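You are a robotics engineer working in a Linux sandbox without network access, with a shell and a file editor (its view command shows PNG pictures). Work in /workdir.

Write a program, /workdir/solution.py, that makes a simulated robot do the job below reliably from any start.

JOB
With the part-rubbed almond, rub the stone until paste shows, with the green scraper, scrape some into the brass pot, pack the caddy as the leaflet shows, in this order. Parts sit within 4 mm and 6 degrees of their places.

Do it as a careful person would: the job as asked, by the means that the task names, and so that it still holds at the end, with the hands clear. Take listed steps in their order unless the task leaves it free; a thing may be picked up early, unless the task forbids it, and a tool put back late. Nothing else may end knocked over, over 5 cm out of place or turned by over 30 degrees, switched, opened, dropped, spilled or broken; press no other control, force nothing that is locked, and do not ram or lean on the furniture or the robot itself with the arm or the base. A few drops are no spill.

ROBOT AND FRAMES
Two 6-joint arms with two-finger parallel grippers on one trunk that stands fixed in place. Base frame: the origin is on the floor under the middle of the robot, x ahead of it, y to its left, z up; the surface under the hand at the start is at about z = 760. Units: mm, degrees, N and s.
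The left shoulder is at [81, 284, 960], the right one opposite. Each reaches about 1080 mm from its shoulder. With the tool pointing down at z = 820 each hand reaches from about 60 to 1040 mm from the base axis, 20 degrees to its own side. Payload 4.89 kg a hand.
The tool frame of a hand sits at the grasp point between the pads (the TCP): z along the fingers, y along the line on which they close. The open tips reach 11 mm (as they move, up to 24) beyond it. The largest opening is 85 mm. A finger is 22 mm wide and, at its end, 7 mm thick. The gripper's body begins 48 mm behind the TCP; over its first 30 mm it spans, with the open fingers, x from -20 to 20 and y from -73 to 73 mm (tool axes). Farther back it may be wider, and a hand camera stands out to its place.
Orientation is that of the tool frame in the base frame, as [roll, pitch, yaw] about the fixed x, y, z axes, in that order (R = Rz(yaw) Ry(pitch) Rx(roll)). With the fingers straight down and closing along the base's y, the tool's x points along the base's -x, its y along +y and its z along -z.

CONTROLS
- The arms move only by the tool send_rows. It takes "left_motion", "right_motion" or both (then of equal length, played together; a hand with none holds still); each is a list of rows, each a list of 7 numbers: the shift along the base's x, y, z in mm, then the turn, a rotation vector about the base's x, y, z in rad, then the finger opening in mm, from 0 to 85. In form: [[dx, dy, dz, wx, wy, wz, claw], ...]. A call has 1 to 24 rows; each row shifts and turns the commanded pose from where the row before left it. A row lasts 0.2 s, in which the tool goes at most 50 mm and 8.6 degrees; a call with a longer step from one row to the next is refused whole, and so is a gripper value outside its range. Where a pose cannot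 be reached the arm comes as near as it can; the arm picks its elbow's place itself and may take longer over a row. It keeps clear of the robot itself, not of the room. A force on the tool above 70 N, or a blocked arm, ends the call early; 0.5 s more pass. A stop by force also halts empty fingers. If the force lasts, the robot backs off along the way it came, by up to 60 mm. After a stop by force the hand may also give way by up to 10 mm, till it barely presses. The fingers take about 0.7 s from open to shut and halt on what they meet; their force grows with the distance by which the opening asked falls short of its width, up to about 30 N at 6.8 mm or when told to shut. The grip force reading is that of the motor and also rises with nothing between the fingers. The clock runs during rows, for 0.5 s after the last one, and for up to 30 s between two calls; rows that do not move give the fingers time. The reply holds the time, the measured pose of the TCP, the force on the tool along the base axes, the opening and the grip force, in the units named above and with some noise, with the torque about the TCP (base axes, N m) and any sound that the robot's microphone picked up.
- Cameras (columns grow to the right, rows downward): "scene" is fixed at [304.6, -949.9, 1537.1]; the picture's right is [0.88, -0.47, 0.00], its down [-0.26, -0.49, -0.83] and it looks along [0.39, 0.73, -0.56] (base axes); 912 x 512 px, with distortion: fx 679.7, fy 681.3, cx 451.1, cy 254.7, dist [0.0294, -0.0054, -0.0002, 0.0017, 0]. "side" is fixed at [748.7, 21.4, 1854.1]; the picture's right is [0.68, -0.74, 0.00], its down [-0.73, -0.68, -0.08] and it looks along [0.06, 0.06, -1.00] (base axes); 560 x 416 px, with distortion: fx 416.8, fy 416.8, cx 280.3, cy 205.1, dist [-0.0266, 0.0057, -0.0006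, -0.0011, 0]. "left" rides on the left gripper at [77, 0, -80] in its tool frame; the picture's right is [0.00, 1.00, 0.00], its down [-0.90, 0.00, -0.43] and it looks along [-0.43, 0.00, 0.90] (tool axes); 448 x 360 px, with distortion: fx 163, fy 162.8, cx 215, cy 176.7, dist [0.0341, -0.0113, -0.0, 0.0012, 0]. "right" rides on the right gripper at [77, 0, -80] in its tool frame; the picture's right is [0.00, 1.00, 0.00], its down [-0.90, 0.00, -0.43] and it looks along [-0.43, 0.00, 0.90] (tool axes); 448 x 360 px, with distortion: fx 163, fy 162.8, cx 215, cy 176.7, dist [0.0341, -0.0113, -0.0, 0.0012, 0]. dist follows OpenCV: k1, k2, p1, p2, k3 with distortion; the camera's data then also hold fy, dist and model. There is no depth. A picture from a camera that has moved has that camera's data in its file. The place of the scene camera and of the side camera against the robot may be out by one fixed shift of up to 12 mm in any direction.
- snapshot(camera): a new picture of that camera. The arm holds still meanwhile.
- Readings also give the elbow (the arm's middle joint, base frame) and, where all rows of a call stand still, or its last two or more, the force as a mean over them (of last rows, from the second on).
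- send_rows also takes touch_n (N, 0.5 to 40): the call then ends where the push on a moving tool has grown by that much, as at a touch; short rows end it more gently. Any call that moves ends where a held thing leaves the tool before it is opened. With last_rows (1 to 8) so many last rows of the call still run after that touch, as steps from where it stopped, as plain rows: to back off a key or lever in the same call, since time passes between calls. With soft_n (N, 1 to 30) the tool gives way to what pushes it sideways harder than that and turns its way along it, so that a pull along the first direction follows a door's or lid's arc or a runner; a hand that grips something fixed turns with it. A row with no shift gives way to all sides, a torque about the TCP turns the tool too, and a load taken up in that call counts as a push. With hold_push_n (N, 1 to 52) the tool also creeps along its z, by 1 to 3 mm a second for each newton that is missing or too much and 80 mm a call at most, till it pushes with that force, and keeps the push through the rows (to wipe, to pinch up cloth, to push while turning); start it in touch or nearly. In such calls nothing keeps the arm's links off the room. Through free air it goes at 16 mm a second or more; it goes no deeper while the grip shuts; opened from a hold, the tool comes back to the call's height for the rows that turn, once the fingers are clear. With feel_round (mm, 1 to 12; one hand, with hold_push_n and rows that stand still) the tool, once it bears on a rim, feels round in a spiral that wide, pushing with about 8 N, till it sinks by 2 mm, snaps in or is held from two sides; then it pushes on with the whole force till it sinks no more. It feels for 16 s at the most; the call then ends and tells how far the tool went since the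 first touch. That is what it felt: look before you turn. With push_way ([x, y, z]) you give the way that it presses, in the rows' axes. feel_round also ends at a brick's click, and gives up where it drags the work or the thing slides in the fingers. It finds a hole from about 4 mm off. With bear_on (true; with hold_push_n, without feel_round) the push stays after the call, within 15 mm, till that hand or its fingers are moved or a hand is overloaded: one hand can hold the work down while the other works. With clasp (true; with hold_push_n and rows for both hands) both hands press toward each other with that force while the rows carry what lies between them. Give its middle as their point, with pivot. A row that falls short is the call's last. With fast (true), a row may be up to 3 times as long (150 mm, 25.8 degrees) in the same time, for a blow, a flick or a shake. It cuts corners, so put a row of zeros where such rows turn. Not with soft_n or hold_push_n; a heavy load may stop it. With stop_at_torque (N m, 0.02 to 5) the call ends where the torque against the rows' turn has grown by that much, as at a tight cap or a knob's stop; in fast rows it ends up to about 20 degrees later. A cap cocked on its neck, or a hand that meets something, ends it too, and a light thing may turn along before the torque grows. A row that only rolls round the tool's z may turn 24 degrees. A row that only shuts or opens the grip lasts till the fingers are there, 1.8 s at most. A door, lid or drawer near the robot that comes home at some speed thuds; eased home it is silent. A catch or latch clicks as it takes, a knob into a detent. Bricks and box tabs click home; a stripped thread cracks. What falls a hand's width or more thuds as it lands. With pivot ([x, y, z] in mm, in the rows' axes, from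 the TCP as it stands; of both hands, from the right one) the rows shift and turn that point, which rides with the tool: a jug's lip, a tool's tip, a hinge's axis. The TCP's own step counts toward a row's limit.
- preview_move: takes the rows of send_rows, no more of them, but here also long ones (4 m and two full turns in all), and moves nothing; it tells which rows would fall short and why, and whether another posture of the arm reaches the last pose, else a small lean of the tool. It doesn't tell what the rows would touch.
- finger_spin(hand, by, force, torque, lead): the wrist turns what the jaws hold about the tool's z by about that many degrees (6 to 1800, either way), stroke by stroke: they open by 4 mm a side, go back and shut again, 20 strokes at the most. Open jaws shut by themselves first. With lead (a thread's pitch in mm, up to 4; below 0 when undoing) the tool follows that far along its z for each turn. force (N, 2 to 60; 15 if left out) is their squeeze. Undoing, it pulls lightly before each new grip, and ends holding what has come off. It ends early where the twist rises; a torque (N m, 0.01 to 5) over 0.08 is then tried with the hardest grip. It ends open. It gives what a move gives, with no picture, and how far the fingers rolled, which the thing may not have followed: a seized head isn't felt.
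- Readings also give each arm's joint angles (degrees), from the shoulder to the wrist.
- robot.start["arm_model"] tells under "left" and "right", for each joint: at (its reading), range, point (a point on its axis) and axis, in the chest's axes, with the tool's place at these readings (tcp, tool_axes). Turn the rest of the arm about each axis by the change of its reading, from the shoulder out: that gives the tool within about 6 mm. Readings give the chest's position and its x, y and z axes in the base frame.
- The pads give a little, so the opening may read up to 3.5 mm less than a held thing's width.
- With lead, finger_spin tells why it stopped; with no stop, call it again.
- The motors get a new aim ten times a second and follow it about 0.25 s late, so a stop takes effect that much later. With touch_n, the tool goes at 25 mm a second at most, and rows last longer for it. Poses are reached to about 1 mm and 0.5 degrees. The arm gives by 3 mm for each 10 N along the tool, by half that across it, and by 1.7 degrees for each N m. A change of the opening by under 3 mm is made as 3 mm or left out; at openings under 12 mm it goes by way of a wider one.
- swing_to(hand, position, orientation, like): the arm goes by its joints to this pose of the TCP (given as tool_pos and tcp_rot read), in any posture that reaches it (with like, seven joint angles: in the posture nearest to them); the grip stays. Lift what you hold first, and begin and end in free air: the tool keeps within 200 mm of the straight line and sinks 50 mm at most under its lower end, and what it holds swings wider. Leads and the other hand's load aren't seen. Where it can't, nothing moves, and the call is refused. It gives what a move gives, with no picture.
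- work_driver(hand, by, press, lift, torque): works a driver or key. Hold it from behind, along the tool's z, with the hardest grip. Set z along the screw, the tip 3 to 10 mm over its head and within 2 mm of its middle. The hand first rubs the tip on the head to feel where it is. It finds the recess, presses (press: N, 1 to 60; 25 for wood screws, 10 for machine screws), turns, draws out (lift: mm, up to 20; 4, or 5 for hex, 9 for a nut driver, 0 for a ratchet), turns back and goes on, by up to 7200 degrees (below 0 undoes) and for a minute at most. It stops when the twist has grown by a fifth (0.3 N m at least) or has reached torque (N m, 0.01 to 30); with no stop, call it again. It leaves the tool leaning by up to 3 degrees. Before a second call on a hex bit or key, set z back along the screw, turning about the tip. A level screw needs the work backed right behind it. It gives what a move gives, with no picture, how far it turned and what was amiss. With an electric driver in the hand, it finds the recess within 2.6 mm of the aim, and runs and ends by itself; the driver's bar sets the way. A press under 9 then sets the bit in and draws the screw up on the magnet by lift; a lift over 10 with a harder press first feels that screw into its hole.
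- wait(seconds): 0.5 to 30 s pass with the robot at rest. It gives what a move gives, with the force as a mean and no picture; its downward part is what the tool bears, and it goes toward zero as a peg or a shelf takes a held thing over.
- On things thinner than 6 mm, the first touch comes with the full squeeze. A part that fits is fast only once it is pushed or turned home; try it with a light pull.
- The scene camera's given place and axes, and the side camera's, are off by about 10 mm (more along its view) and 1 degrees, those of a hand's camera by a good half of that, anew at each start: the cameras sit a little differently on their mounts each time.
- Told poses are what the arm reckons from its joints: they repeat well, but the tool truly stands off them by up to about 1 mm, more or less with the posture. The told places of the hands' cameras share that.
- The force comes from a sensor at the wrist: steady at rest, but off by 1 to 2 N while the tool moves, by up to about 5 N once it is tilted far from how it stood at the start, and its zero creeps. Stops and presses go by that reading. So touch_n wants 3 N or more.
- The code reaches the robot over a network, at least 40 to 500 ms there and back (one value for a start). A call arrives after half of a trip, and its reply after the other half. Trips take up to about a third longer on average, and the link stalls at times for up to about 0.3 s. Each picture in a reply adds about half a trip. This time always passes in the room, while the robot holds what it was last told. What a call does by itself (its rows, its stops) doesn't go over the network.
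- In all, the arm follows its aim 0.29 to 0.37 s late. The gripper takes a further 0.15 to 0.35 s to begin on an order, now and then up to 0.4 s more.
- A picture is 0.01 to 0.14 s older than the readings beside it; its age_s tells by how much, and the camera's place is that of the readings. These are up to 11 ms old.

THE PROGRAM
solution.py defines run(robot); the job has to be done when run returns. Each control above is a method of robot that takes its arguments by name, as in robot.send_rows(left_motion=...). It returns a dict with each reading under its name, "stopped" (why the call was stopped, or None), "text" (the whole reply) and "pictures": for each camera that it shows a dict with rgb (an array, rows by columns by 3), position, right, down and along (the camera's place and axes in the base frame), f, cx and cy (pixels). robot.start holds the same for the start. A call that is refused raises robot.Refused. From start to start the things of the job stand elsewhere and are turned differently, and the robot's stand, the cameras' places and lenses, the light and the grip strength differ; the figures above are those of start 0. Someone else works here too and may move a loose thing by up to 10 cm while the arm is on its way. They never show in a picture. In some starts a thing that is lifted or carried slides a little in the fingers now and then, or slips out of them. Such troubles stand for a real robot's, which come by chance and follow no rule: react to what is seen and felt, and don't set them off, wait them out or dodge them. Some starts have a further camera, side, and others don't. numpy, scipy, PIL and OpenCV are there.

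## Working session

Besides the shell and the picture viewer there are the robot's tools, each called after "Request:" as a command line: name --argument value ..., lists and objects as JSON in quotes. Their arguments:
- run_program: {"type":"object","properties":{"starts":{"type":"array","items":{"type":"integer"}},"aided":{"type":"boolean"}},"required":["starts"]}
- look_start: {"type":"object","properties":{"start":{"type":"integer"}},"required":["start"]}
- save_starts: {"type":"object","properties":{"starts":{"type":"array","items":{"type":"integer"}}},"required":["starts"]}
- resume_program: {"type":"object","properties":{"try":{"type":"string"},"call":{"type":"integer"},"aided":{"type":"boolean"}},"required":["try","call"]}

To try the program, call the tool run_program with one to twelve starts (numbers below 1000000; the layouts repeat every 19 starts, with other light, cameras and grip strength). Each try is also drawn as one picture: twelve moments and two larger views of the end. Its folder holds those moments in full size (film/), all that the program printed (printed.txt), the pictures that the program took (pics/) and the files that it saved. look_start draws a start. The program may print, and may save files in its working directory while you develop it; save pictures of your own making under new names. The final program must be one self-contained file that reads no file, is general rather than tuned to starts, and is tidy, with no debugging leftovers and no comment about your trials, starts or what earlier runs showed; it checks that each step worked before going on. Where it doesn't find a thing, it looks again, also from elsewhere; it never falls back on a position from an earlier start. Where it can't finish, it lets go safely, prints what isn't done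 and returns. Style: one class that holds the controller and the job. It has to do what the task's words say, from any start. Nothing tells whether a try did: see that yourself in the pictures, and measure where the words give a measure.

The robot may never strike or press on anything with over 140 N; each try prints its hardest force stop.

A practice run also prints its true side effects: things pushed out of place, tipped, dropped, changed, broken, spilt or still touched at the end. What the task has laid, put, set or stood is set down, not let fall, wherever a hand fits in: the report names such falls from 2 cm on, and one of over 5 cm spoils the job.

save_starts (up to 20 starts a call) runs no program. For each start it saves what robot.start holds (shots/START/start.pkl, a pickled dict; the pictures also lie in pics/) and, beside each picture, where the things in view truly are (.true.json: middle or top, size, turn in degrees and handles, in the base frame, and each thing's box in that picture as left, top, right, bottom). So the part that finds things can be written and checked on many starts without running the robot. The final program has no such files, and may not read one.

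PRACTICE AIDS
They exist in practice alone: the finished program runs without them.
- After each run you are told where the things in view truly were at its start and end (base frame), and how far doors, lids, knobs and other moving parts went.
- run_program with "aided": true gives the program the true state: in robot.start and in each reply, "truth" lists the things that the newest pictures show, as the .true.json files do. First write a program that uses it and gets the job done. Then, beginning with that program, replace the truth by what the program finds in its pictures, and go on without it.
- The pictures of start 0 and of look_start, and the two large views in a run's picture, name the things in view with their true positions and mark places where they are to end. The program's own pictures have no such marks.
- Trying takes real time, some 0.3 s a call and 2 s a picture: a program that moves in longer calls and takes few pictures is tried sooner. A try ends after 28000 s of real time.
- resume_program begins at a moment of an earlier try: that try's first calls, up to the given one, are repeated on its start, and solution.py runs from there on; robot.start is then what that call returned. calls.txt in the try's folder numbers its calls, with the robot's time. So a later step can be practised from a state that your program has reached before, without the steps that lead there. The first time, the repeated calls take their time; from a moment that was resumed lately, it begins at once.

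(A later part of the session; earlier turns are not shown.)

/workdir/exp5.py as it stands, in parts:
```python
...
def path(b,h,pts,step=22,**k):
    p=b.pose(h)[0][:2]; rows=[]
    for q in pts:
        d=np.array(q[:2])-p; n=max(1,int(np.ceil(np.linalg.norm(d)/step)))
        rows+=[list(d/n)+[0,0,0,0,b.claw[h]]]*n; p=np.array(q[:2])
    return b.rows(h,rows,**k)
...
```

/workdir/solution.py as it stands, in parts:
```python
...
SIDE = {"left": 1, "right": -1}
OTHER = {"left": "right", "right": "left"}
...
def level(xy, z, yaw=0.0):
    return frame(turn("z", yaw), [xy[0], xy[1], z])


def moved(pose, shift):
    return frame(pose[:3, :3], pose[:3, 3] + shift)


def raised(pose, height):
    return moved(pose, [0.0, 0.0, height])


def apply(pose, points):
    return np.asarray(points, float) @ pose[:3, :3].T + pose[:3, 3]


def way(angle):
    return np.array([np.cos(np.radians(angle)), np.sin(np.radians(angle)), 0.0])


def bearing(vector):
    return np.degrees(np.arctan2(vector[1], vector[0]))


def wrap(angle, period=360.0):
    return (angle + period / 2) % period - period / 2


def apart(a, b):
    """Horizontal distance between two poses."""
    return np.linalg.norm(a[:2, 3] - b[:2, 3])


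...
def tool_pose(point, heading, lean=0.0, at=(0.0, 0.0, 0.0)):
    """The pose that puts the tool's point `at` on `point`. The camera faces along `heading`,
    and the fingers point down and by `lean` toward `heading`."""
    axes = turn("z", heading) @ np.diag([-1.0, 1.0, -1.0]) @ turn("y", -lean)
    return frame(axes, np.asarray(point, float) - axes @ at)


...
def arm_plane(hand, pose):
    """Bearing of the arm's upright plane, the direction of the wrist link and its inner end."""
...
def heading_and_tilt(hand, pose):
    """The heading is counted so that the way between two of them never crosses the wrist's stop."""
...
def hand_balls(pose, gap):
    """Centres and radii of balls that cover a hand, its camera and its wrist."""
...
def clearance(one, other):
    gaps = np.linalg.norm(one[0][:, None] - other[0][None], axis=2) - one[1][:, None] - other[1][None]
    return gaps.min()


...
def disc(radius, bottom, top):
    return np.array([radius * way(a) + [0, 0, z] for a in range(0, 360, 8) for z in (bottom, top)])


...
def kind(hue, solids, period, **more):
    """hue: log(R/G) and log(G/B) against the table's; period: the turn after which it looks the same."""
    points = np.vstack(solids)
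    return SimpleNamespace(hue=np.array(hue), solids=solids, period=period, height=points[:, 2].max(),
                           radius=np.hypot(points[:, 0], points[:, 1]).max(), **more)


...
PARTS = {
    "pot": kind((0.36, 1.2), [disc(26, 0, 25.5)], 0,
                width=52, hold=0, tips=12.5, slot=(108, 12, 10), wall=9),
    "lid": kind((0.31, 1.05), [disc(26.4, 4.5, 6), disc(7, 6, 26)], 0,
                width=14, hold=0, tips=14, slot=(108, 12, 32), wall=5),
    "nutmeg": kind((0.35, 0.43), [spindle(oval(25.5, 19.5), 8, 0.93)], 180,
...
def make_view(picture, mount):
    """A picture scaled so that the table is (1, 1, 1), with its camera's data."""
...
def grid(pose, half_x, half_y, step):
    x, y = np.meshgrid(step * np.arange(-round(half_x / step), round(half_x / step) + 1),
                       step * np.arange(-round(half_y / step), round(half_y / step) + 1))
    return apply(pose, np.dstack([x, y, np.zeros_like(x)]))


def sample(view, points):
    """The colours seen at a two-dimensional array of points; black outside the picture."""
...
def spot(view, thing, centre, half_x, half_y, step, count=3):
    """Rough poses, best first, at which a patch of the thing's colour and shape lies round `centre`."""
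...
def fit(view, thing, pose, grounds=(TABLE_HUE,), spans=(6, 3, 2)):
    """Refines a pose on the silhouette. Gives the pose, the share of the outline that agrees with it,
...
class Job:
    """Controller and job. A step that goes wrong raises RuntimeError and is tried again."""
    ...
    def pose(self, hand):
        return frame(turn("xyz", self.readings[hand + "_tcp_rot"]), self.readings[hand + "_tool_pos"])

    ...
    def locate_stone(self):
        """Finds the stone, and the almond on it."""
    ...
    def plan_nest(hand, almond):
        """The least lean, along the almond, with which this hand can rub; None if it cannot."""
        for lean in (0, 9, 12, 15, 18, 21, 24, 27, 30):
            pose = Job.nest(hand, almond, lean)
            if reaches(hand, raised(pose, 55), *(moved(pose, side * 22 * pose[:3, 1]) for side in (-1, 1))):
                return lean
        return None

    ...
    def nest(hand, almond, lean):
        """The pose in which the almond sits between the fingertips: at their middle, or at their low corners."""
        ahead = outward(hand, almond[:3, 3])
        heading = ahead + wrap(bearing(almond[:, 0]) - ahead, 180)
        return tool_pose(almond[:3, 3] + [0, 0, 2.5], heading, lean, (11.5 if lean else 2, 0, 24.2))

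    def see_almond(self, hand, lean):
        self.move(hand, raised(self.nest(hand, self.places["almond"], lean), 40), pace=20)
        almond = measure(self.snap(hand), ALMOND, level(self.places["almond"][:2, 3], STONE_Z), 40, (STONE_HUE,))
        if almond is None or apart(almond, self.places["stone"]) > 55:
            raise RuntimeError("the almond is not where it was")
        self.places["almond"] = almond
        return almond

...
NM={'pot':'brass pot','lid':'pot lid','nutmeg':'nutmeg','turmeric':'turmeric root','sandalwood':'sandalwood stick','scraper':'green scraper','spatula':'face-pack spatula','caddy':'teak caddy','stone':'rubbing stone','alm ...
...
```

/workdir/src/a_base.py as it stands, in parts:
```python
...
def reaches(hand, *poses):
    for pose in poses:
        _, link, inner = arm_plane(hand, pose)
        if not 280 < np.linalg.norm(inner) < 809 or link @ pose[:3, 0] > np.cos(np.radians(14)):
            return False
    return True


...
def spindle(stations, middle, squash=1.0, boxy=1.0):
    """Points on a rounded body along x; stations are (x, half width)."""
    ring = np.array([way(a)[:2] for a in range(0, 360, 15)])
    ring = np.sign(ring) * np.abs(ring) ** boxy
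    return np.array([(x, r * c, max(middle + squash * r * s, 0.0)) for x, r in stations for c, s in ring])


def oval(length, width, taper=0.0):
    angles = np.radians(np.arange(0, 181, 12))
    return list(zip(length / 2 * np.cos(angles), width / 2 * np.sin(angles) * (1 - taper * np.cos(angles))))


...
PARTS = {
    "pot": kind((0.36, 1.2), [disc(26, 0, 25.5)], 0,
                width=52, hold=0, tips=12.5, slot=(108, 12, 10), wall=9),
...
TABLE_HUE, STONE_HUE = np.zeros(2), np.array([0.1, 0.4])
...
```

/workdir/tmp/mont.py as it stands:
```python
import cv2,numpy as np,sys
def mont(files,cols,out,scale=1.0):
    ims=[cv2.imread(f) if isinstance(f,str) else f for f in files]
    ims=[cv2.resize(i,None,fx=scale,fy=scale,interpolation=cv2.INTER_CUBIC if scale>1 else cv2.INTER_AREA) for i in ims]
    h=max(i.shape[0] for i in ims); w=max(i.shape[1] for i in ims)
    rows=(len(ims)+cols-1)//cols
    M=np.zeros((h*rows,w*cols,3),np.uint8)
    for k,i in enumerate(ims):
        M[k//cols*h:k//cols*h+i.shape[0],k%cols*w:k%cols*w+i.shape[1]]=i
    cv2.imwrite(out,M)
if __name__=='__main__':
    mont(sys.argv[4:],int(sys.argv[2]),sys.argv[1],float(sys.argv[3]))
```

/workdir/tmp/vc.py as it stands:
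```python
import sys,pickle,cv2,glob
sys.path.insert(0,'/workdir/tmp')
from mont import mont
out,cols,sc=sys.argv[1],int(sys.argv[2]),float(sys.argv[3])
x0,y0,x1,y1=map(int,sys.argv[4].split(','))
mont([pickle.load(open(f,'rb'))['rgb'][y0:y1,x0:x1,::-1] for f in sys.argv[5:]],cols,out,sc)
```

View /workdir/tmp/o.png

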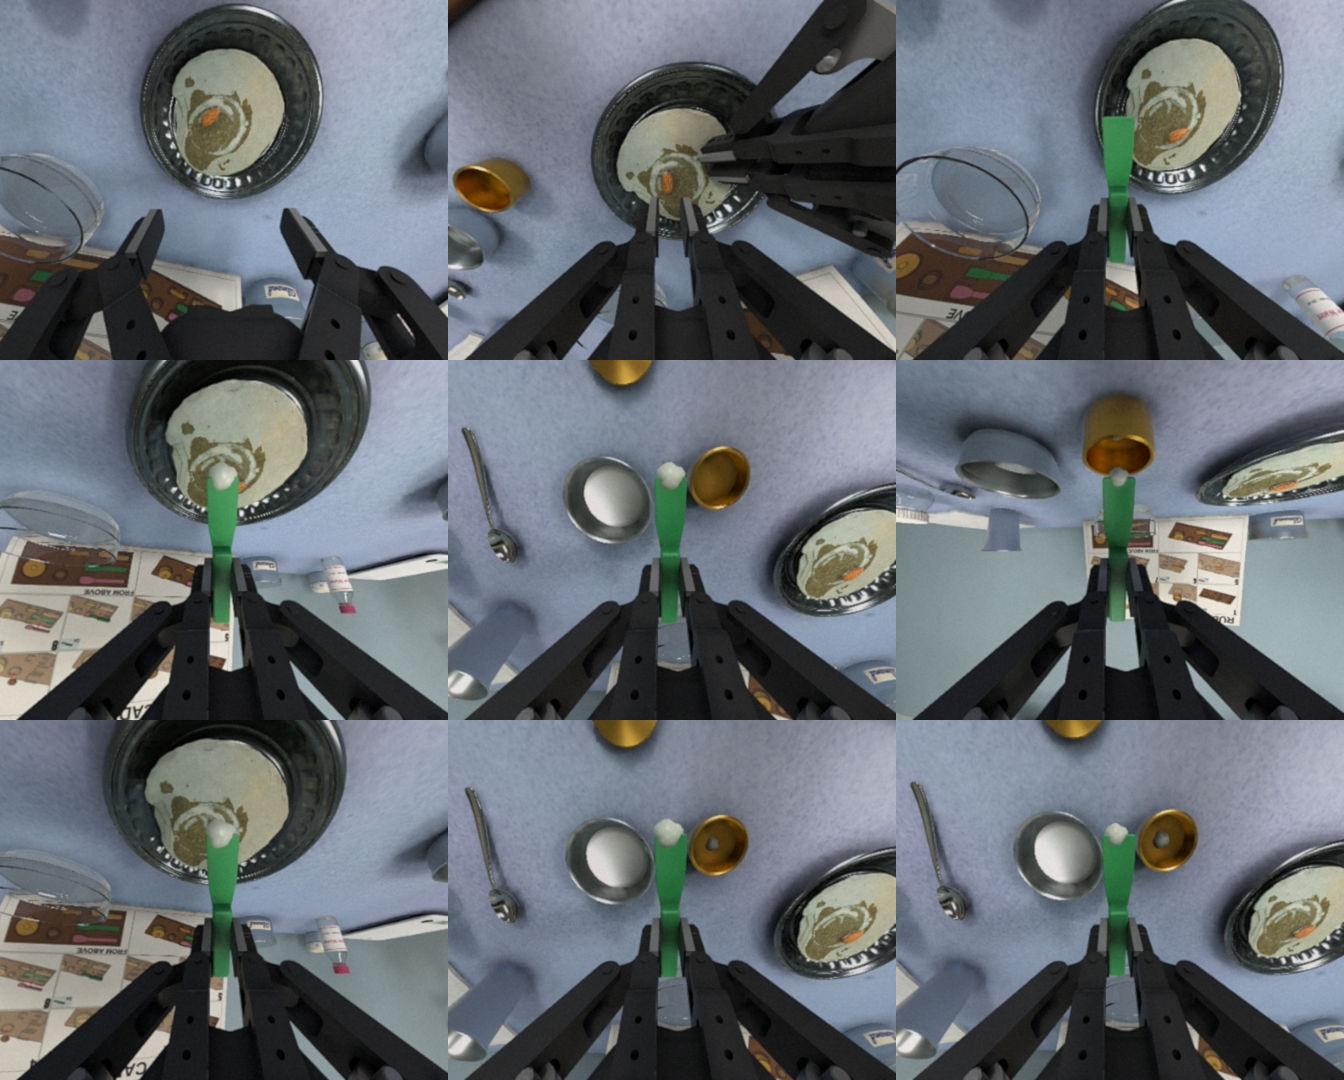

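```bash
cd /workdir && R=runs/040_start12; ls $R/v*fill_pot.pkl $R/v*wipe*.pkl | xargs -n1 basename | tr '\n' ' '; python3 tmp/vc.py tmp/o.png 8 3 190,85,255,150 $(ls $R/v*fill_pot.pkl $R/v*wipe*.pkl); cat > tmp/t4.py <<'E'
import sys,pickle,glob; sys.path.insert(0,'.'); sys.path.insert(0,'tmp')
from solution import *
from mont import mont
ims=[]
for f in sorted(glob.glob('runs/040_start12/v*_locate.pkl')):
    p=pickle.load(open(f,'rb')); v=make_view(p,p['mount']); t=p['truth']['brass pot']
    d=np.linalg.norm(v.pose[:2,3]-t['centre'][:2])
    if d<70:
        P=level(t['centre'],760); r=spot(v,PARTS['pot'],P,130,130,2)
        print(f[-15:],round(d),[ (apart(x,P).round(1),)+tuple(np.round(fit(v,PARTS['pot'],x)[1:],2)) for x in r if apart(x,P)<30])
        ims.append(np.clip(sample(v,grid(raised(P,5),40,40,0.33))*[155,172,200],0,255).astype(np.uint8)[...,::-1])
mont(ims,6,'tmp/o2.png',1)
E
python3 tmp/t4.py
```

```text
v161_fill_pot.pkl v179_wipe_into_pot.pkl v197_fill_pot.pkl v215_wipe_into_pot.pkl v263_fill_pot.pkl v312_fill_pot.pkl v361_fill_pot.pkl v410_fill_pot.pkl v428_wipe_into_pot.pkl v446_fill_pot.pkl v493_fill_pot.pkl v140_locate.pkl 29 [(np.float64(2.0), np.float64(0.85), np.float64(-0.72))]
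v163_locate.pkl 53 [(np.float64(2.0), np.float64(0.56), np.float64(-0.57))]
v199_locate.pkl 55 [(np.float64(2.8), np.float64(0.56), np.float64(-0.57))]
v217_locate.pkl 54 [(np.float64(2.0), np.float64(0.55), np.float64(-0.58))]
v242_locate.pkl 22 [(np.float64(0.0), np.float64(0.76), np.float64(-0.56))]
v265_locate.pkl 54 [(np.float64(2.0), np.float64(0.46), np.float64(-2.07))]
v290_locate.pkl 20 [(np.float64(0.0), np.float64(0.8), np.float64(-0.57))]
v314_locate.pkl 54 [(np.float64(2.0), np.float64(0.54), np.float64(-2.26))]
v339_locate.pkl 20 [(np.float64(0.0), np.float64(0.8), np.float64(-0.56))]
v363_locate.pkl 55 [(np.float64(2.0), np.float64(0.56), np.float64(-1.06))]
v388_locate.pkl 20 [(np.float64(0.0), np.float64(0.82), np.float64(-0.63))]
v412_locate.pkl 54 [(np.float64(2.0), np.float64(0.58), np.float64(-0.63))]
v448_locate.pkl 55 [(np.float64(2.8), np.float64(0.52), np.float64(-0.61))]
v472_locate.pkl 27 [(np.float64(2.0), np.float64(0.73), np.float64(-0.67))]
v495_locate.pkl 54 [(np.float64(2.0), np.float64(0.57), np.float64(-2.28))]
```

View /workdir/tmp/o.png

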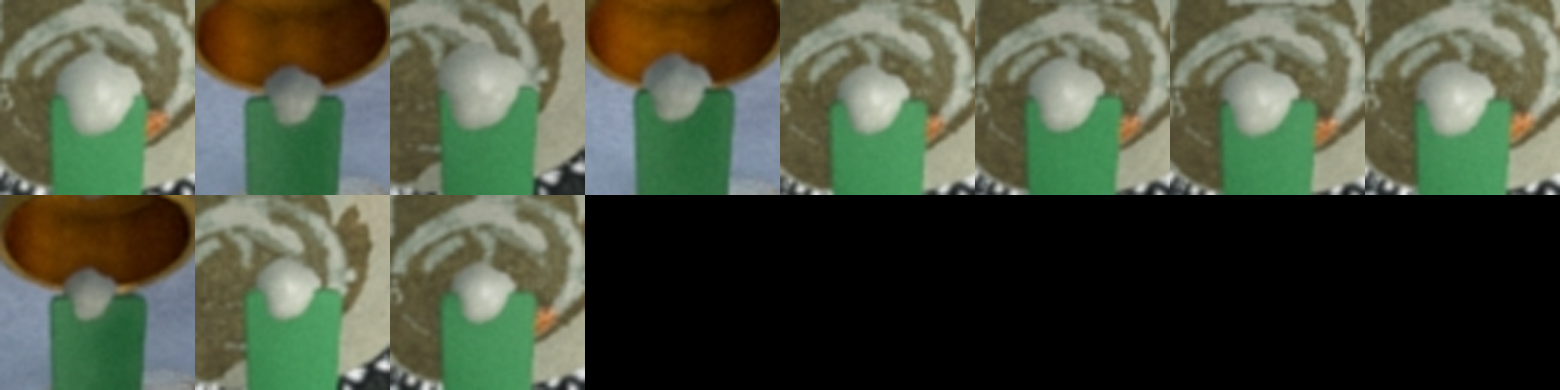

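View /workdir/tmp/o2.png

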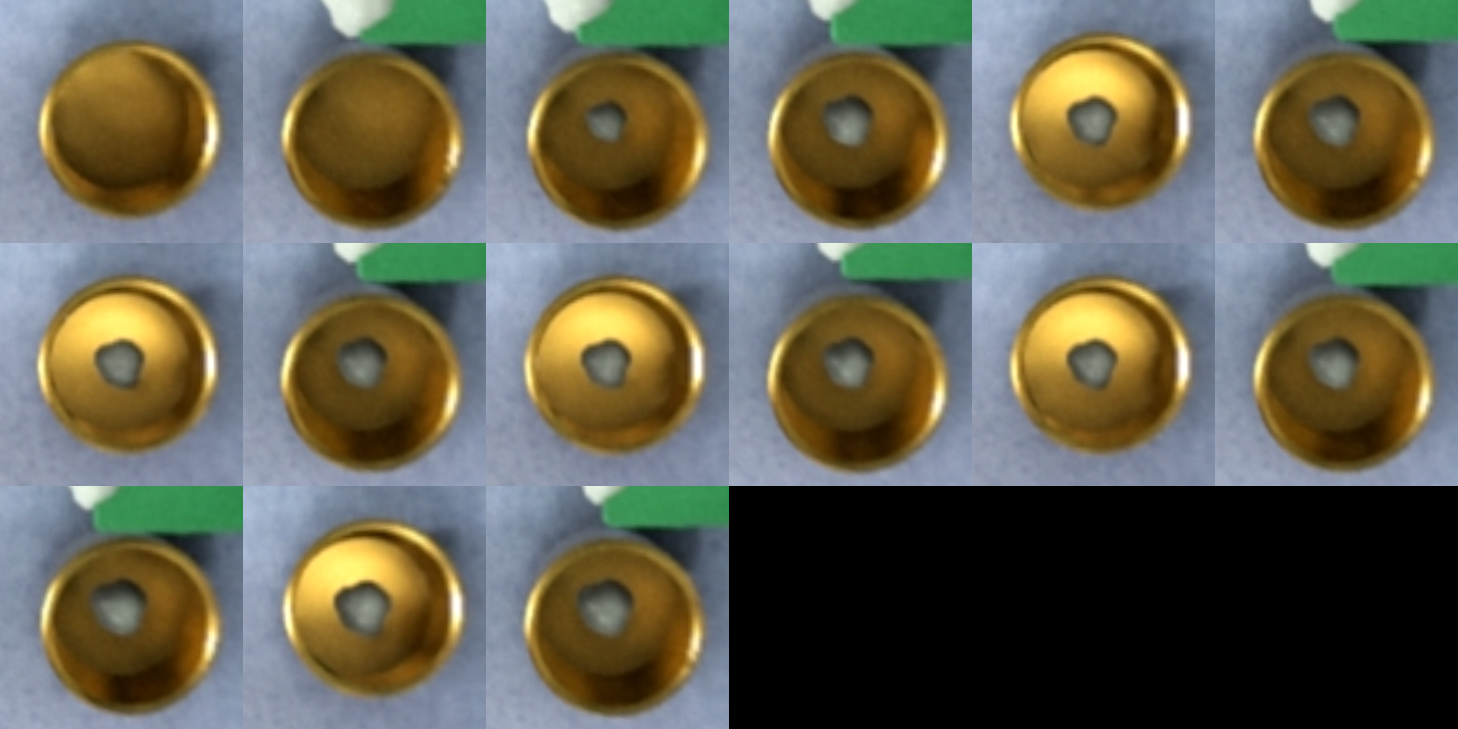

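```bash
cd /workdir && cat > tmp/t5.py <<'E'
import sys,pickle,glob; sys.path.insert(0,'.'); sys.path.insert(0,'tmp')
from solution import *
for f in sorted(glob.glob(sys.argv[1]+'/v*.pkl'))[:int(sys.argv[2])]:
    p=pickle.load(open(f,'rb'))
    if p['held']:
        n,g=p['held']; t=p['truth'][NM[n]]
        print(f.split('/')[-1][:14],n,apply(np.linalg.inv(p['tool']),t['centre']),'tilt',t['tilt'],'lean %.0f'%np.degrees(np.arccos(-p['tool'][2,2])), t['size'] if 'size' in t else '')
E
python3 tmp/t5.py runs/040_start12 80;  R=runs/040_start12; python3 tmp/vc.py tmp/o.png 8 2.5 185,85,260,270 $R/v149* $R/v161* $R/v217* $R/v223* $R/v233* $R/v300* $R/v314* $R/v328*
```

```text
v149_locate_st scraper [ 8.1  0.2 19.7] tilt 0 lean 0 [120.0, 20.0, 14.0]
v161_fill_pot. scraper [ 8.1  0.2 19. ] tilt 37 lean 38 [120.0, 20.0, 14.0]
v163_locate.pk scraper [ 7.9 -0.1 19.1] tilt 0 lean 0 [120.0, 20.0, 14.0]
v179_wipe_into scraper [ 7.7  0.5 18.8] tilt 56 lean 58 [120.0, 20.0, 14.0]
v181_locate_st scraper [ 7.6 -0.9 18.9] tilt 2 lean 0 [120.0, 20.0, 14.0]
v197_fill_pot. scraper [10.2 -0.2 20.2] tilt 35 lean 38 [120.0, 20.0, 14.0]
v199_locate.pk scraper [ 9.8 -0.3 21.2] tilt 3 lean 0 [120.0, 20.0, 14.0]
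v215_wipe_into scraper [ 9.5  0.2 19.8] tilt 52 lean 58 [120.0, 20.0, 14.0]
v217_locate.pk scraper [ 9.9  0.2 19.8] tilt 5 lean 0 [120.0, 20.0, 14.0]
v219_locate.pk scraper [ 9.1 -0.  19.8] tilt 6 lean 0 [120.0, 20.0, 14.0]
v221_locate.pk scraper [ 9.7 -0.4 21.1] tilt 20 lean 25 [120.0, 20.0, 14.0]
v223_overviews scraper [10.5 -0.7 23.1] tilt 1 lean 5 [120.0, 20.0, 14.0]
v225_overviews scraper [10.6  0.3 23.2] tilt 1 lean 5 [120.0, 20.0, 14.0]
v227_overviews scraper [10.3 -0.2 22. ] tilt 14 lean 20 [120.0, 20.0, 14.0]
v229_overviews scraper [10.5 -0.1 22.5] tilt 1 lean 5 [120.0, 20.0, 14.0]
v231_overviews scraper [10.7  0.3 22.2] tilt 14 lean 20 [120.0, 20.0, 14.0]
v233_overviews scraper [ 9.9  0.1 22.8] tilt 1 lean 5 [120.0, 20.0, 14.0]
v251_locate_st scraper [ 7.8  0.  18.6] tilt 1 lean 0 [120.0, 20.0, 14.0]
v263_fill_pot. scraper [ 7.1 -0.6 18.7] tilt 38 lean 38 [120.0, 20.0, 14.0]
v265_locate.pk scraper [ 7.7  0.1 18.3] tilt 0 lean 0 [120.0, 20.0, 14.0]
v267_locate.pk scraper [ 7.2  0.6 18.3] tilt 0 lean 0 [120.0, 20.0, 14.0]
v269_overviews scraper [ 6.8  0.2 18.4] tilt 4 lean 5 [120.0, 20.0, 14.0]
v271_overviews scraper [ 7.1 -0.1 19.1] tilt 4 lean 5 [120.0, 20.0, 14.0]
v273_overviews scraper [ 7.2 -0.3 18.8] tilt 20 lean 20 [120.0, 20.0, 14.0]
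v275_overviews scraper [ 7.1  0.3 20.7] tilt 2 lean 5 [120.0, 20.0, 14.0]
v277_overviews scraper [ 7.5  0.2 21. ] tilt 17 lean 20 [120.0, 20.0, 14.0]
v279_overviews scraper [ 7.3  0.  21.1] tilt 3 lean 5 [120.0, 20.0, 14.0]
v300_locate_st scraper [ 7.7  0.4 20.7] tilt 2 lean 0 [120.0, 20.0, 14.0]
v312_fill_pot. scraper [ 7.9 -0.  22.3] tilt 34 lean 38 [120.0, 20.0, 14.0]
v314_locate.pk scraper [ 7.6 -0.2 23.4] tilt 3 lean 0 [120.0, 20.0, 14.0]
v316_locate.pk scraper [ 8.  -0.5 22.5] tilt 4 lean 0 [120.0, 20.0, 14.0]
v318_overviews scraper [ 7.5 -0.2 23. ] tilt 1 lean 5 [120.0, 20.0, 14.0]
v320_overviews scraper [ 8.3 -0.1 22.4] tilt 1 lean 5 [120.0, 20.0, 14.0]
v322_overviews scraper [ 8.   0.2 23.4] tilt 16 lean 20 [120.0, 20.0, 14.0]
v324_overviews scraper [ 7.9  0.6 24.7] tilt 0 lean 5 [120.0, 20.0, 14.0]
v326_overviews scraper [ 8.2 -0.4 25.1] tilt 14 lean 20 [120.0, 20.0, 14.0]
v328_overviews scraper [ 8.9 -0.3 25.3] tilt 0 lean 5 [120.0, 20.0, 14.0]
v349_locate_st scraper [ 7.4 -0.1 20.1] tilt 0 lean 0 [120.0, 20.0, 14.0]
v361_fill_pot. scraper [ 7.9 -0.2 19.6] tilt 38 lean 38 [120.0, 20.0, 14.0]
v363_locate.pk scraper [ 8.1 -0.1 22. ] tilt 2 lean 0 [120.0, 20.0, 14.0]
v365_locate.pk scraper [ 7.5  0.5 22. ] tilt 2 lean 0 [120.0, 20.0, 14.0]
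v367_overviews scraper [ 7.7  0.6 21.6] tilt 3 lean 5 [120.0, 20.0, 14.0]
v369_overviews scraper [ 8.2 -0.4 22. ] tilt 3 lean 5 [120.0, 20.0, 14.0]
v371_overviews scraper [ 8.2  0.1 21.8] tilt 18 lean 20 [120.0, 20.0, 14.0]
v373_overviews scraper [ 7.8 -0.5 23.2] tilt 2 lean 5 [120.0, 20.0, 14.0]
v375_overviews scraper [ 8.2 -0.2 23.6] tilt 17 lean 20 [120.0, 20.0, 14.0]
v377_overviews scraper [ 7.8 -0.1 23.6] tilt 2 lean 5 [120.0, 20.0, 14.0]
```

View /workdir/tmp/o.png

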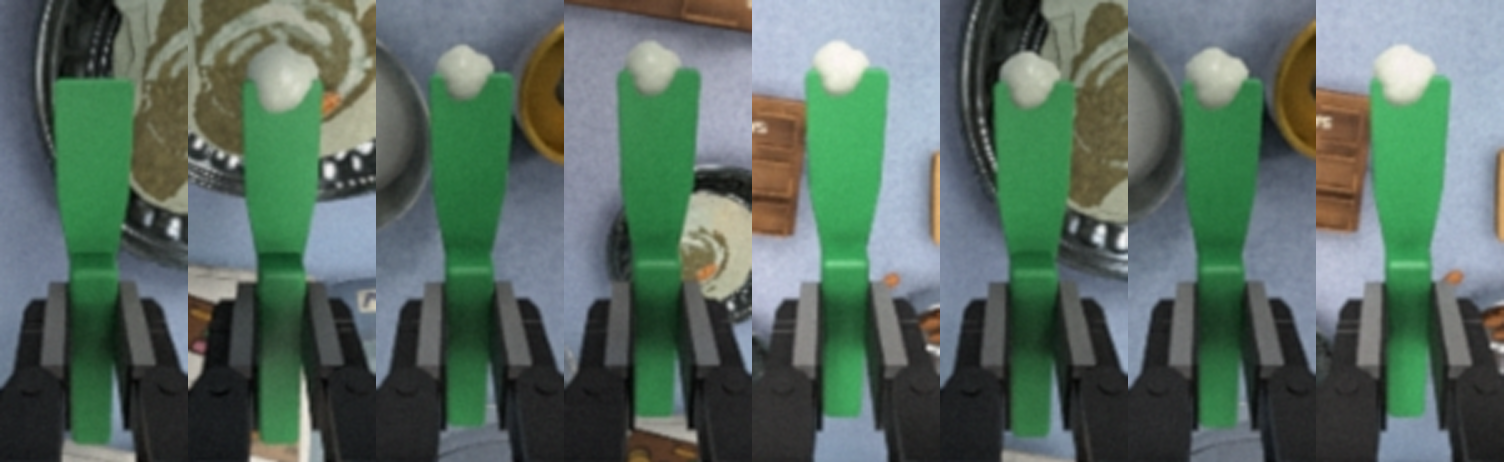

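```bash
cd /workdir && cat > tmp/t6.py <<'E'
import sys,pickle,glob; sys.path.insert(0,'.'); sys.path.insert(0,'tmp')
from solution import *
from mont import mont
ims=[]
for f in sys.argv[1:]:
    p=pickle.load(open(f,'rb')); v=make_view(p,p['mount']); t=p['truth']['rubbing stone']
    P=level(t['centre'],775.2,t['yaw'])
    ims.append(np.clip(sample(v,grid(P,55,55,0.28))*[155,172,200]*1.2,0,255).astype(np.uint8)[...,::-1])
mont(ims,4,'tmp/o.png',1)
E
R=runs/040_start12; S=runs/040_start13; python3 tmp/t6.py $R/v023* $R/v129* $R/v149* $R/v349* $S/v024* $(ls $S/v*see_almond* | tail -1) $S/v132* $S/v150*
```

```text
(no output)
```

View /workdir/tmp/o.png

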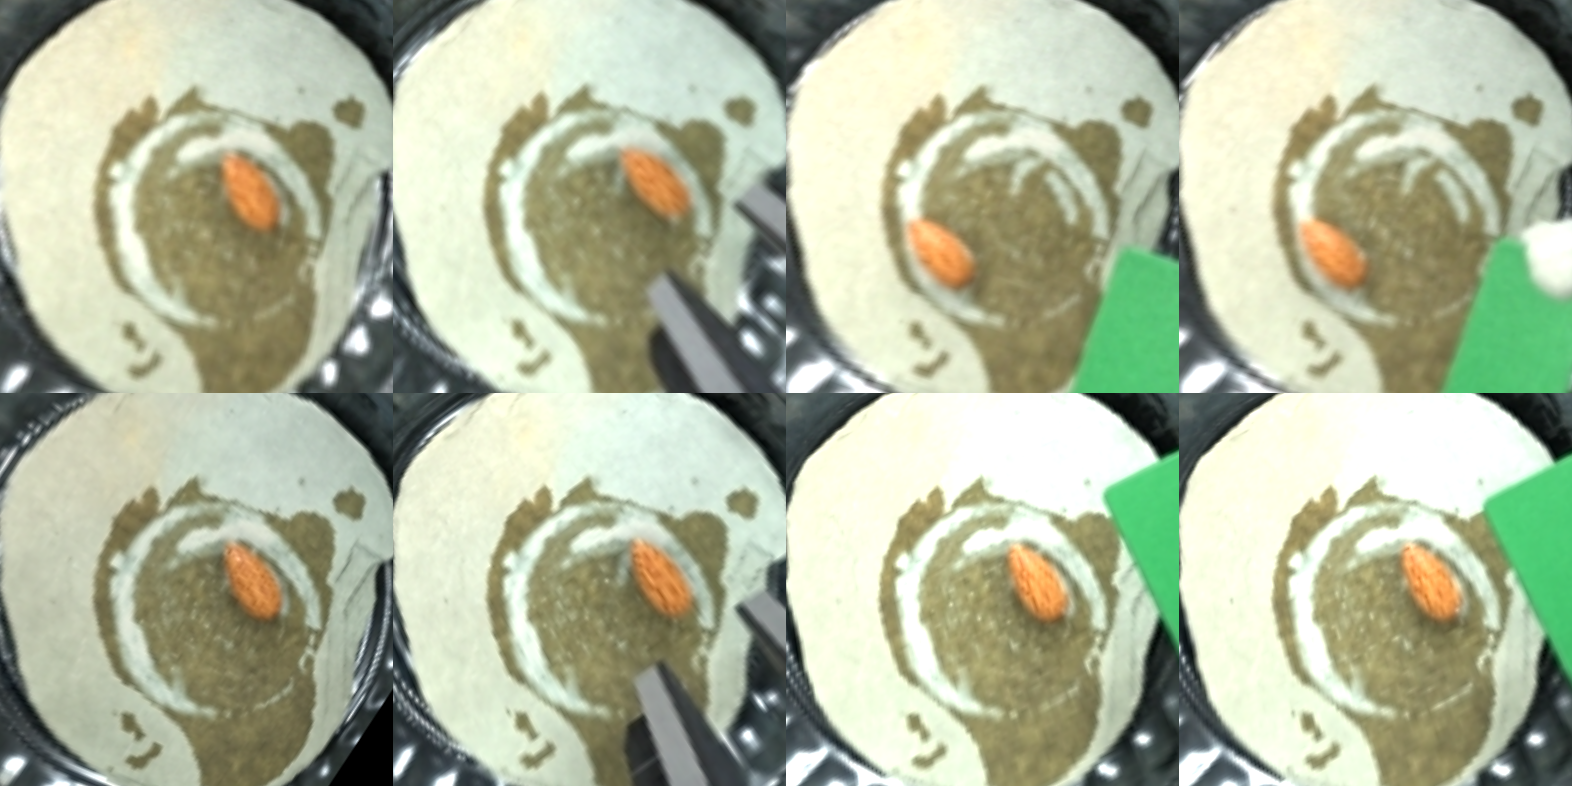

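```bash
cd /workdir && cat > tmp/t7.py <<'E'
import sys,json,pickle; sys.path.insert(0,'.')
import solution
from solution import *
LIM=float(sys.argv[1])
def reaches(hand,*poses):
    for pose in poses:
        _, link, inner = arm_plane(hand, pose)
        if not 280 < np.linalg.norm(inner) < LIM or link @ pose[:3, 0] > np.cos(np.radians(14)): return False
    return True
solution.reaches=reaches
for i in range(19):
    T={}
    for cam in ('side','right','left','scene'):
        for t in json.load(open(f'shots/{i}/pics/000_{cam}.true.json'))['things']: T[t['name']]=t
    al=level(T[NM['almond']]['centre'],775.2,T[NM['almond']]['yaw']); st=np.array([*T[NM['stone']]['centre'][:2],775.2])
    s=f'{i} st{st[:2]} al{(al[:3,3]-st)[:2]} yaw{wrap(bearing(al[:,0]),180):.0f}'
    for h in ('right','left'):
        le=Job.plan_nest(h,al)
        if le is None: s+=f' | {h[0]} --'; continue
        n=Job.nest(h,al,le); o=OTHER[h]
        busy=[hand_balls(moved(n,k*18*n[:3,1]),9) for k in(-1,0,1)]; opts=[]
        for lean in (39,47,55):
          for place in range(60,221,10):
            for side in range(70,191,10):
                p=tool_pose(st+40*way(place*SIDE[o]),side*SIDE[o]+180,lean,(11,0,24.3))
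                if reaches(o,p,raised(p,40)): opts.append((min(clearance(hand_balls(p,14),b) for b in busy),lean,place,side))
        s+=f' | {h[0]}{le} hd{heading_and_tilt(h,n)[0]:.0f} '+' '.join('%.0f(%d %d %d)'%max(x for x in opts if x[1]==L) for L in(39,47,55) if any(x[1]==L for x in opts))
    print(s)
E
python3 tmp/t7.py 812
```

```text
0 st[958.  85.] al[  3. -15.] yaw-9 | r -- | l15 hd-9 -19(39 100 130) -10(47 100 140) -2(55 120 130)
1 st[974.  16.] al[ -1. -15.] yaw-23 | r -- | l24 hd-23 -21(39 130 140) -12(47 130 140) -6(55 140 140)
2 st[868.  -6.] al[  6. -13.] yaw5 | r9 hd5 6(39 100 130) 11(47 130 120) 17(55 150 120) | l9 hd5 -17(39 90 130) -7(47 100 120) 2(55 110 120)
3 st[896. -65.] al[ -9. -12.] yaw-59 | r9 hd-59 -15(39 80 80) -4(47 80 80) 9(55 70 80) | l18 hd-59 -2(39 70 80) -1(47 70 80) 0(55 70 90)
4 st[882.   8.] al[  2. -15.] yaw-14 | r9 hd-14 7(39 80 110) 11(47 110 100) 17(55 130 100) | l9 hd-14 -18(39 120 140) -7(47 120 140) 2(55 140 130)
5 st[ 908. -164.] al[ -8. -12.] yaw-58 | r0 hd-58 -13(39 190 170) -2(47 100 90) 14(55 90 90) | l --
6 st[ 887. -227.] al[ -1. -14.] yaw-28 | r0 hd-28 3(39 100 100) 10(47 120 90) 17(55 140 100) | l --
7 st[ 916. -234.] al[ -7. -12.] yaw-51 | r0 hd-51 -29(39 110 120) -8(47 100 110) 8(55 90 110) | l --
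8 st[937.  12.] al[ -4. -14.] yaw-37 | r -- | l18 hd-37 -11(39 80 90) -5(47 60 100) -3(55 60 100)
9 st[925. -33.] al[ -6. -13.] yaw-47 | r -- | l21 hd-47 -4(39 70 100) -2(47 60 90) -0(55 60 90)
10 st[ 851. -116.] al[ -5. -14.] yaw-43 | r0 hd-43 6(39 80 80) 11(47 110 80) 18(55 130 80) | l15 hd-43 -4(39 60 80) -2(47 60 90) -2(55 170 160)
11 st[843.  56.] al[  7. -13.] yaw7 | r9 hd7 6(39 100 130) 12(47 130 130) 17(55 150 120) | l0 hd7 -14(39 110 120) -2(47 120 120) 8(55 130 120)
12 st[ 809. -204.] al[ -3. -14.] yaw-35 | r0 hd-35 6(39 70 90) 11(47 110 90) 17(55 130 90) | l21 hd-35 -5(39 60 90) -5(47 80 70) -5(55 70 70)
13 st[ 892. -106.] al[ -6. -14.] yaw-44 | r0 hd-44 5(39 60 90) 11(47 110 80) 17(55 130 80) | l21 hd-44 -3(39 60 80) -2(47 60 80) -1(55 60 90)
14 st[934. -22.] al[-10. -11.] yaw-64 | r -- | l24 hd-64 -2(39 60 120) -2(47 60 120) 1(55 70 90)
15 st[857. -37.] al[ -4. -14.] yaw-39 | r0 hd-39 7(39 70 90) 11(47 110 80) 17(55 130 90) | l9 hd-39 -5(39 60 80) -5(47 60 80) 4(55 160 160)
16 st[937. -23.] al[ -5. -14.] yaw-44 | r -- | l21 hd-44 -5(39 70 100) -2(47 60 90) -2(55 60 100)
17 st[ 791. -188.] al[ -2. -14.] yaw-31 | r0 hd-31 5(39 70 90) 12(47 120 90) 16(55 140 90) | l15 hd-31 -8(39 70 70) -5(47 70 70) -1(55 150 150)
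18 st[ 908. -142.] al[ -4. -14.] yaw-36 | r0 hd-36 3(39 70 100) 11(47 110 90) 16(55 130 90) | l30 hd-36 -3(39 60 90) -2(47 60 100) -3(55 60 100)
```

```bash
cd /workdir && cat > tmp/t8.py <<'E'
import sys,pickle,glob; sys.path.insert(0,'.'); sys.path.insert(0,'tmp')
from solution import *
from mont import mont
V=[]
for f in sorted(glob.glob('runs/040_start1[23]/v*.pkl')):
    p=pickle.load(open(f,'rb'))
    if p['hand']=='scene': continue
    t=p['truth']['brass pot']; d=np.linalg.norm(np.array(p['position'])[:2]-t['centre'][:2])
    if d<170 and all(np.linalg.norm(np.array(p['position'])-v.told[:3,3])>15 for v,_,_ in V): V.append((make_view(p,p['mount']),level(t['centre'],760),d))
V.sort(key=lambda x:x[2]); print([round(d) for _,_,d in V])
for name,s in {'cyl':[disc(26,0,25.5)],'a':[np.vstack([disc(25.4,8,25),disc(20,0,1)])],'b':[np.vstack([disc(25.5,20,25),disc(24,6,7),disc(20,0,1)])],'c':[np.vstack([disc(25.5,23,25),disc(23,5,6),disc(19,0,1)])],'d':[np.vstack([disc(25.5,23,25),disc(22,0,1)])]}.items():
    K=kind((0.36,1.2),s,0); o=[]
    for v,P,d in V:
        q,a,l=fit(v,K,P); o.append('%.1f/%.2f/%.1f'%(apart(q,P),a,l))
    print(name,' '.join(o))
mont([np.clip(sample(v,grid(raised(P,12),45,45,0.4))*[155,172,200],0,255).astype(np.uint8)[...,::-1] for v,P,d in V],7,'tmp/o.png',1)
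E
python3 tmp/t8.py
```

```text
[15, 23, 30, 48, 110, 128, 139, 145, 149, 157, 167, 169]
cyl 0.9/0.95/-0.4 0.4/0.84/-0.7 0.7/0.83/-0.5 1.7/0.57/-0.6 0.3/0.36/-2.3 0.0/0.00/0.0 0.0/0.00/0.0 0.0/0.00/0.0 1.0/0.30/-2.3 1.0/0.49/-2.3 2.3/0.36/-2.4 3.9/0.30/-2.5
a 1.0/0.96/0.4 0.3/0.86/0.0 0.8/0.85/0.2 0.2/0.47/-0.9 3.2/0.29/-0.5 0.0/0.00/0.0 0.0/0.00/0.0 0.0/0.00/0.0 0.5/0.32/-2.0 1.3/0.51/-1.7 1.3/0.37/-1.8 2.9/0.49/-2.4
b 1.0/0.95/0.3 0.3/0.85/-0.1 0.7/0.85/0.1 0.3/0.59/-0.8 2.1/0.29/-0.9 0.0/0.00/0.0 0.0/0.00/0.0 0.0/0.00/0.0 0.5/0.34/-1.9 1.4/0.54/-1.8 1.4/0.39/-1.9 2.5/0.42/-1.8
c 1.0/0.95/0.3 0.4/0.85/-0.0 0.7/0.85/0.1 0.6/0.66/-0.5 3.5/0.26/-0.7 0.0/0.00/0.0 0.0/0.00/0.0 0.0/0.00/0.0 0.7/0.31/-1.7 1.3/0.55/-1.6 1.6/0.38/-1.7 2.2/0.19/-2.4
d 1.0/0.95/0.3 0.4/0.85/-0.0 0.7/0.85/0.1 0.6/0.72/-0.5 1.7/0.40/-0.8 0.0/0.00/0.0 0.0/0.00/0.0 0.0/0.00/0.0 0.7/0.30/-1.6 1.3/0.52/-1.6 1.7/0.38/-1.7 2.3/0.20/-2.3
```

View /workdir/tmp/o.png

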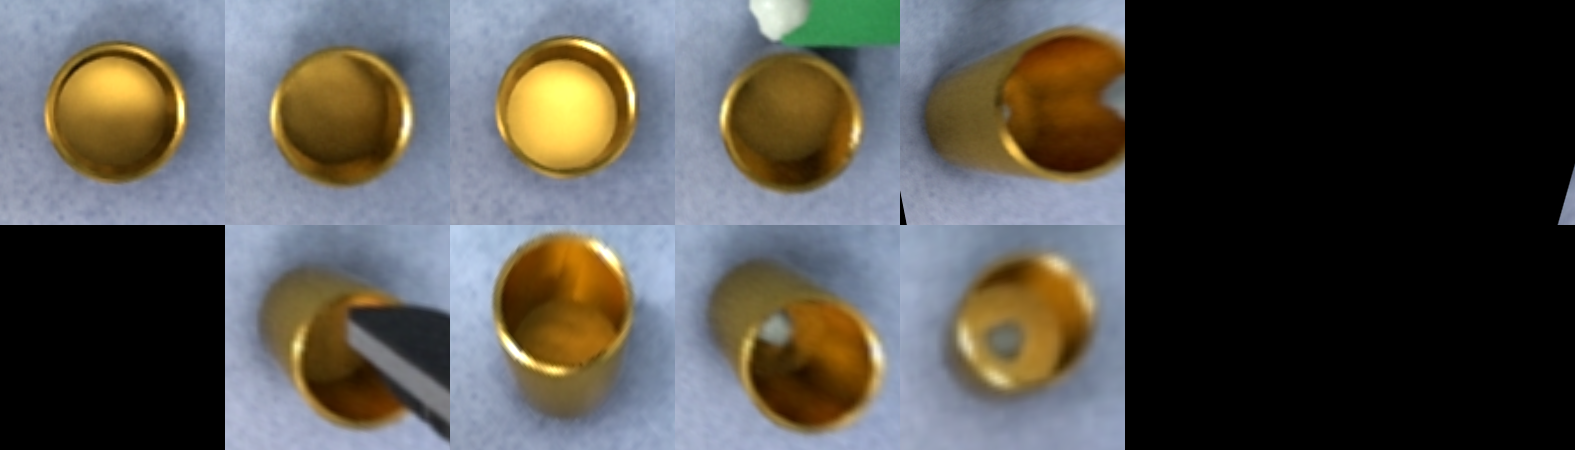

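```bash
cd /workdir && cat > tmp/t9.py <<'E'
import sys,pickle,glob; sys.path.insert(0,'.'); sys.path.insert(0,'tmp')
from solution import *
V=[]
for f in sorted(glob.glob('runs/040_start1[23]/v*see_almond.pkl'))[::2]+sorted(glob.glob('runs/040_start1[23]/v*locate_stone.pkl'))[::3]:
    p=pickle.load(open(f,'rb')); t=p['truth'][NM['almond']]
    V.append((make_view(p,p['mount']),level(t['centre'],775.2,t['yaw'])))
for a in ((24,11.6,.15,.8,1.03),(24,11.6,.15,2.2,.8),(24,11.6,.15,3,.66),(24,12,0,3,.66),(23.5,12,0,3.5,.6)):
    K=kind((0.62,0.8),[spindle(oval(*a[:3]),*a[3:])],360 if a[2] else 180); o=[]
    for v,P in V:
        q,ag,l=fit(v,K,P,(STONE_HUE,)); o.append([*apply(np.linalg.inv(P),q[:3,3])[:2],wrap(bearing(q[:,0])-bearing(P[:,0])),ag*10,l])
    o=np.array(o); print(a,o[:9].mean(0),o[:9].std(0),o[9:].mean(0),o[:,3].min())
E
python3 tmp/t9.py
python3 - <<'E'
import re
a=open('/workdir/src/a_base.py').read()
a=a.replace('[disc(26, 0, 25.5)], 0,','[np.vstack([disc(25.5, 23, 25), disc(21, 0, 1)])], 0,')
a=a.replace('< 809 or','< 811 or')
open('/workdir/src/a_base.py','w').write(a)
E
```

```text
(24, 11.6, 0.15, 0.8, 1.03) [-1.7 -0.4 -0.3  9.5 -0.4] [0.4 0.5 1.4 0.6 0.1] [-0.5  0.1  3.4  8.9 -0.2] 8.11320754716981
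(24, 11.6, 0.15, 2.2, 0.8) [-1.1 -0.4 -0.1  9.5 -0.4] [0.4 0.5 1.4 0.7 0.1] [-0.5  0.3  3.3  8.9 -0.3] 7.735849056603774
(24, 11.6, 0.15, 3, 0.66) [-0.7 -0.4 -0.1  9.4 -0.4] [0.4 0.5 1.5 0.7 0.1] [-0.5  0.5  3.   9.  -0.3] 7.735849056603774
(24, 12, 0, 3, 0.66) [-1.2 -0.4 -0.6  9.5 -0.5] [0.4 0.5 1.5 0.7 0.1] [-0.8  0.5  3.7  9.1 -0.3] 7.735849056603774
(23.5, 12, 0, 3.5, 0.6) [-0.9 -0.4 -0.6  9.6 -0.5] [0.4 0.5 1.5 0.5 0.1] [-0.9  0.6  3.8  9.1 -0.3] 8.30188679245283
```

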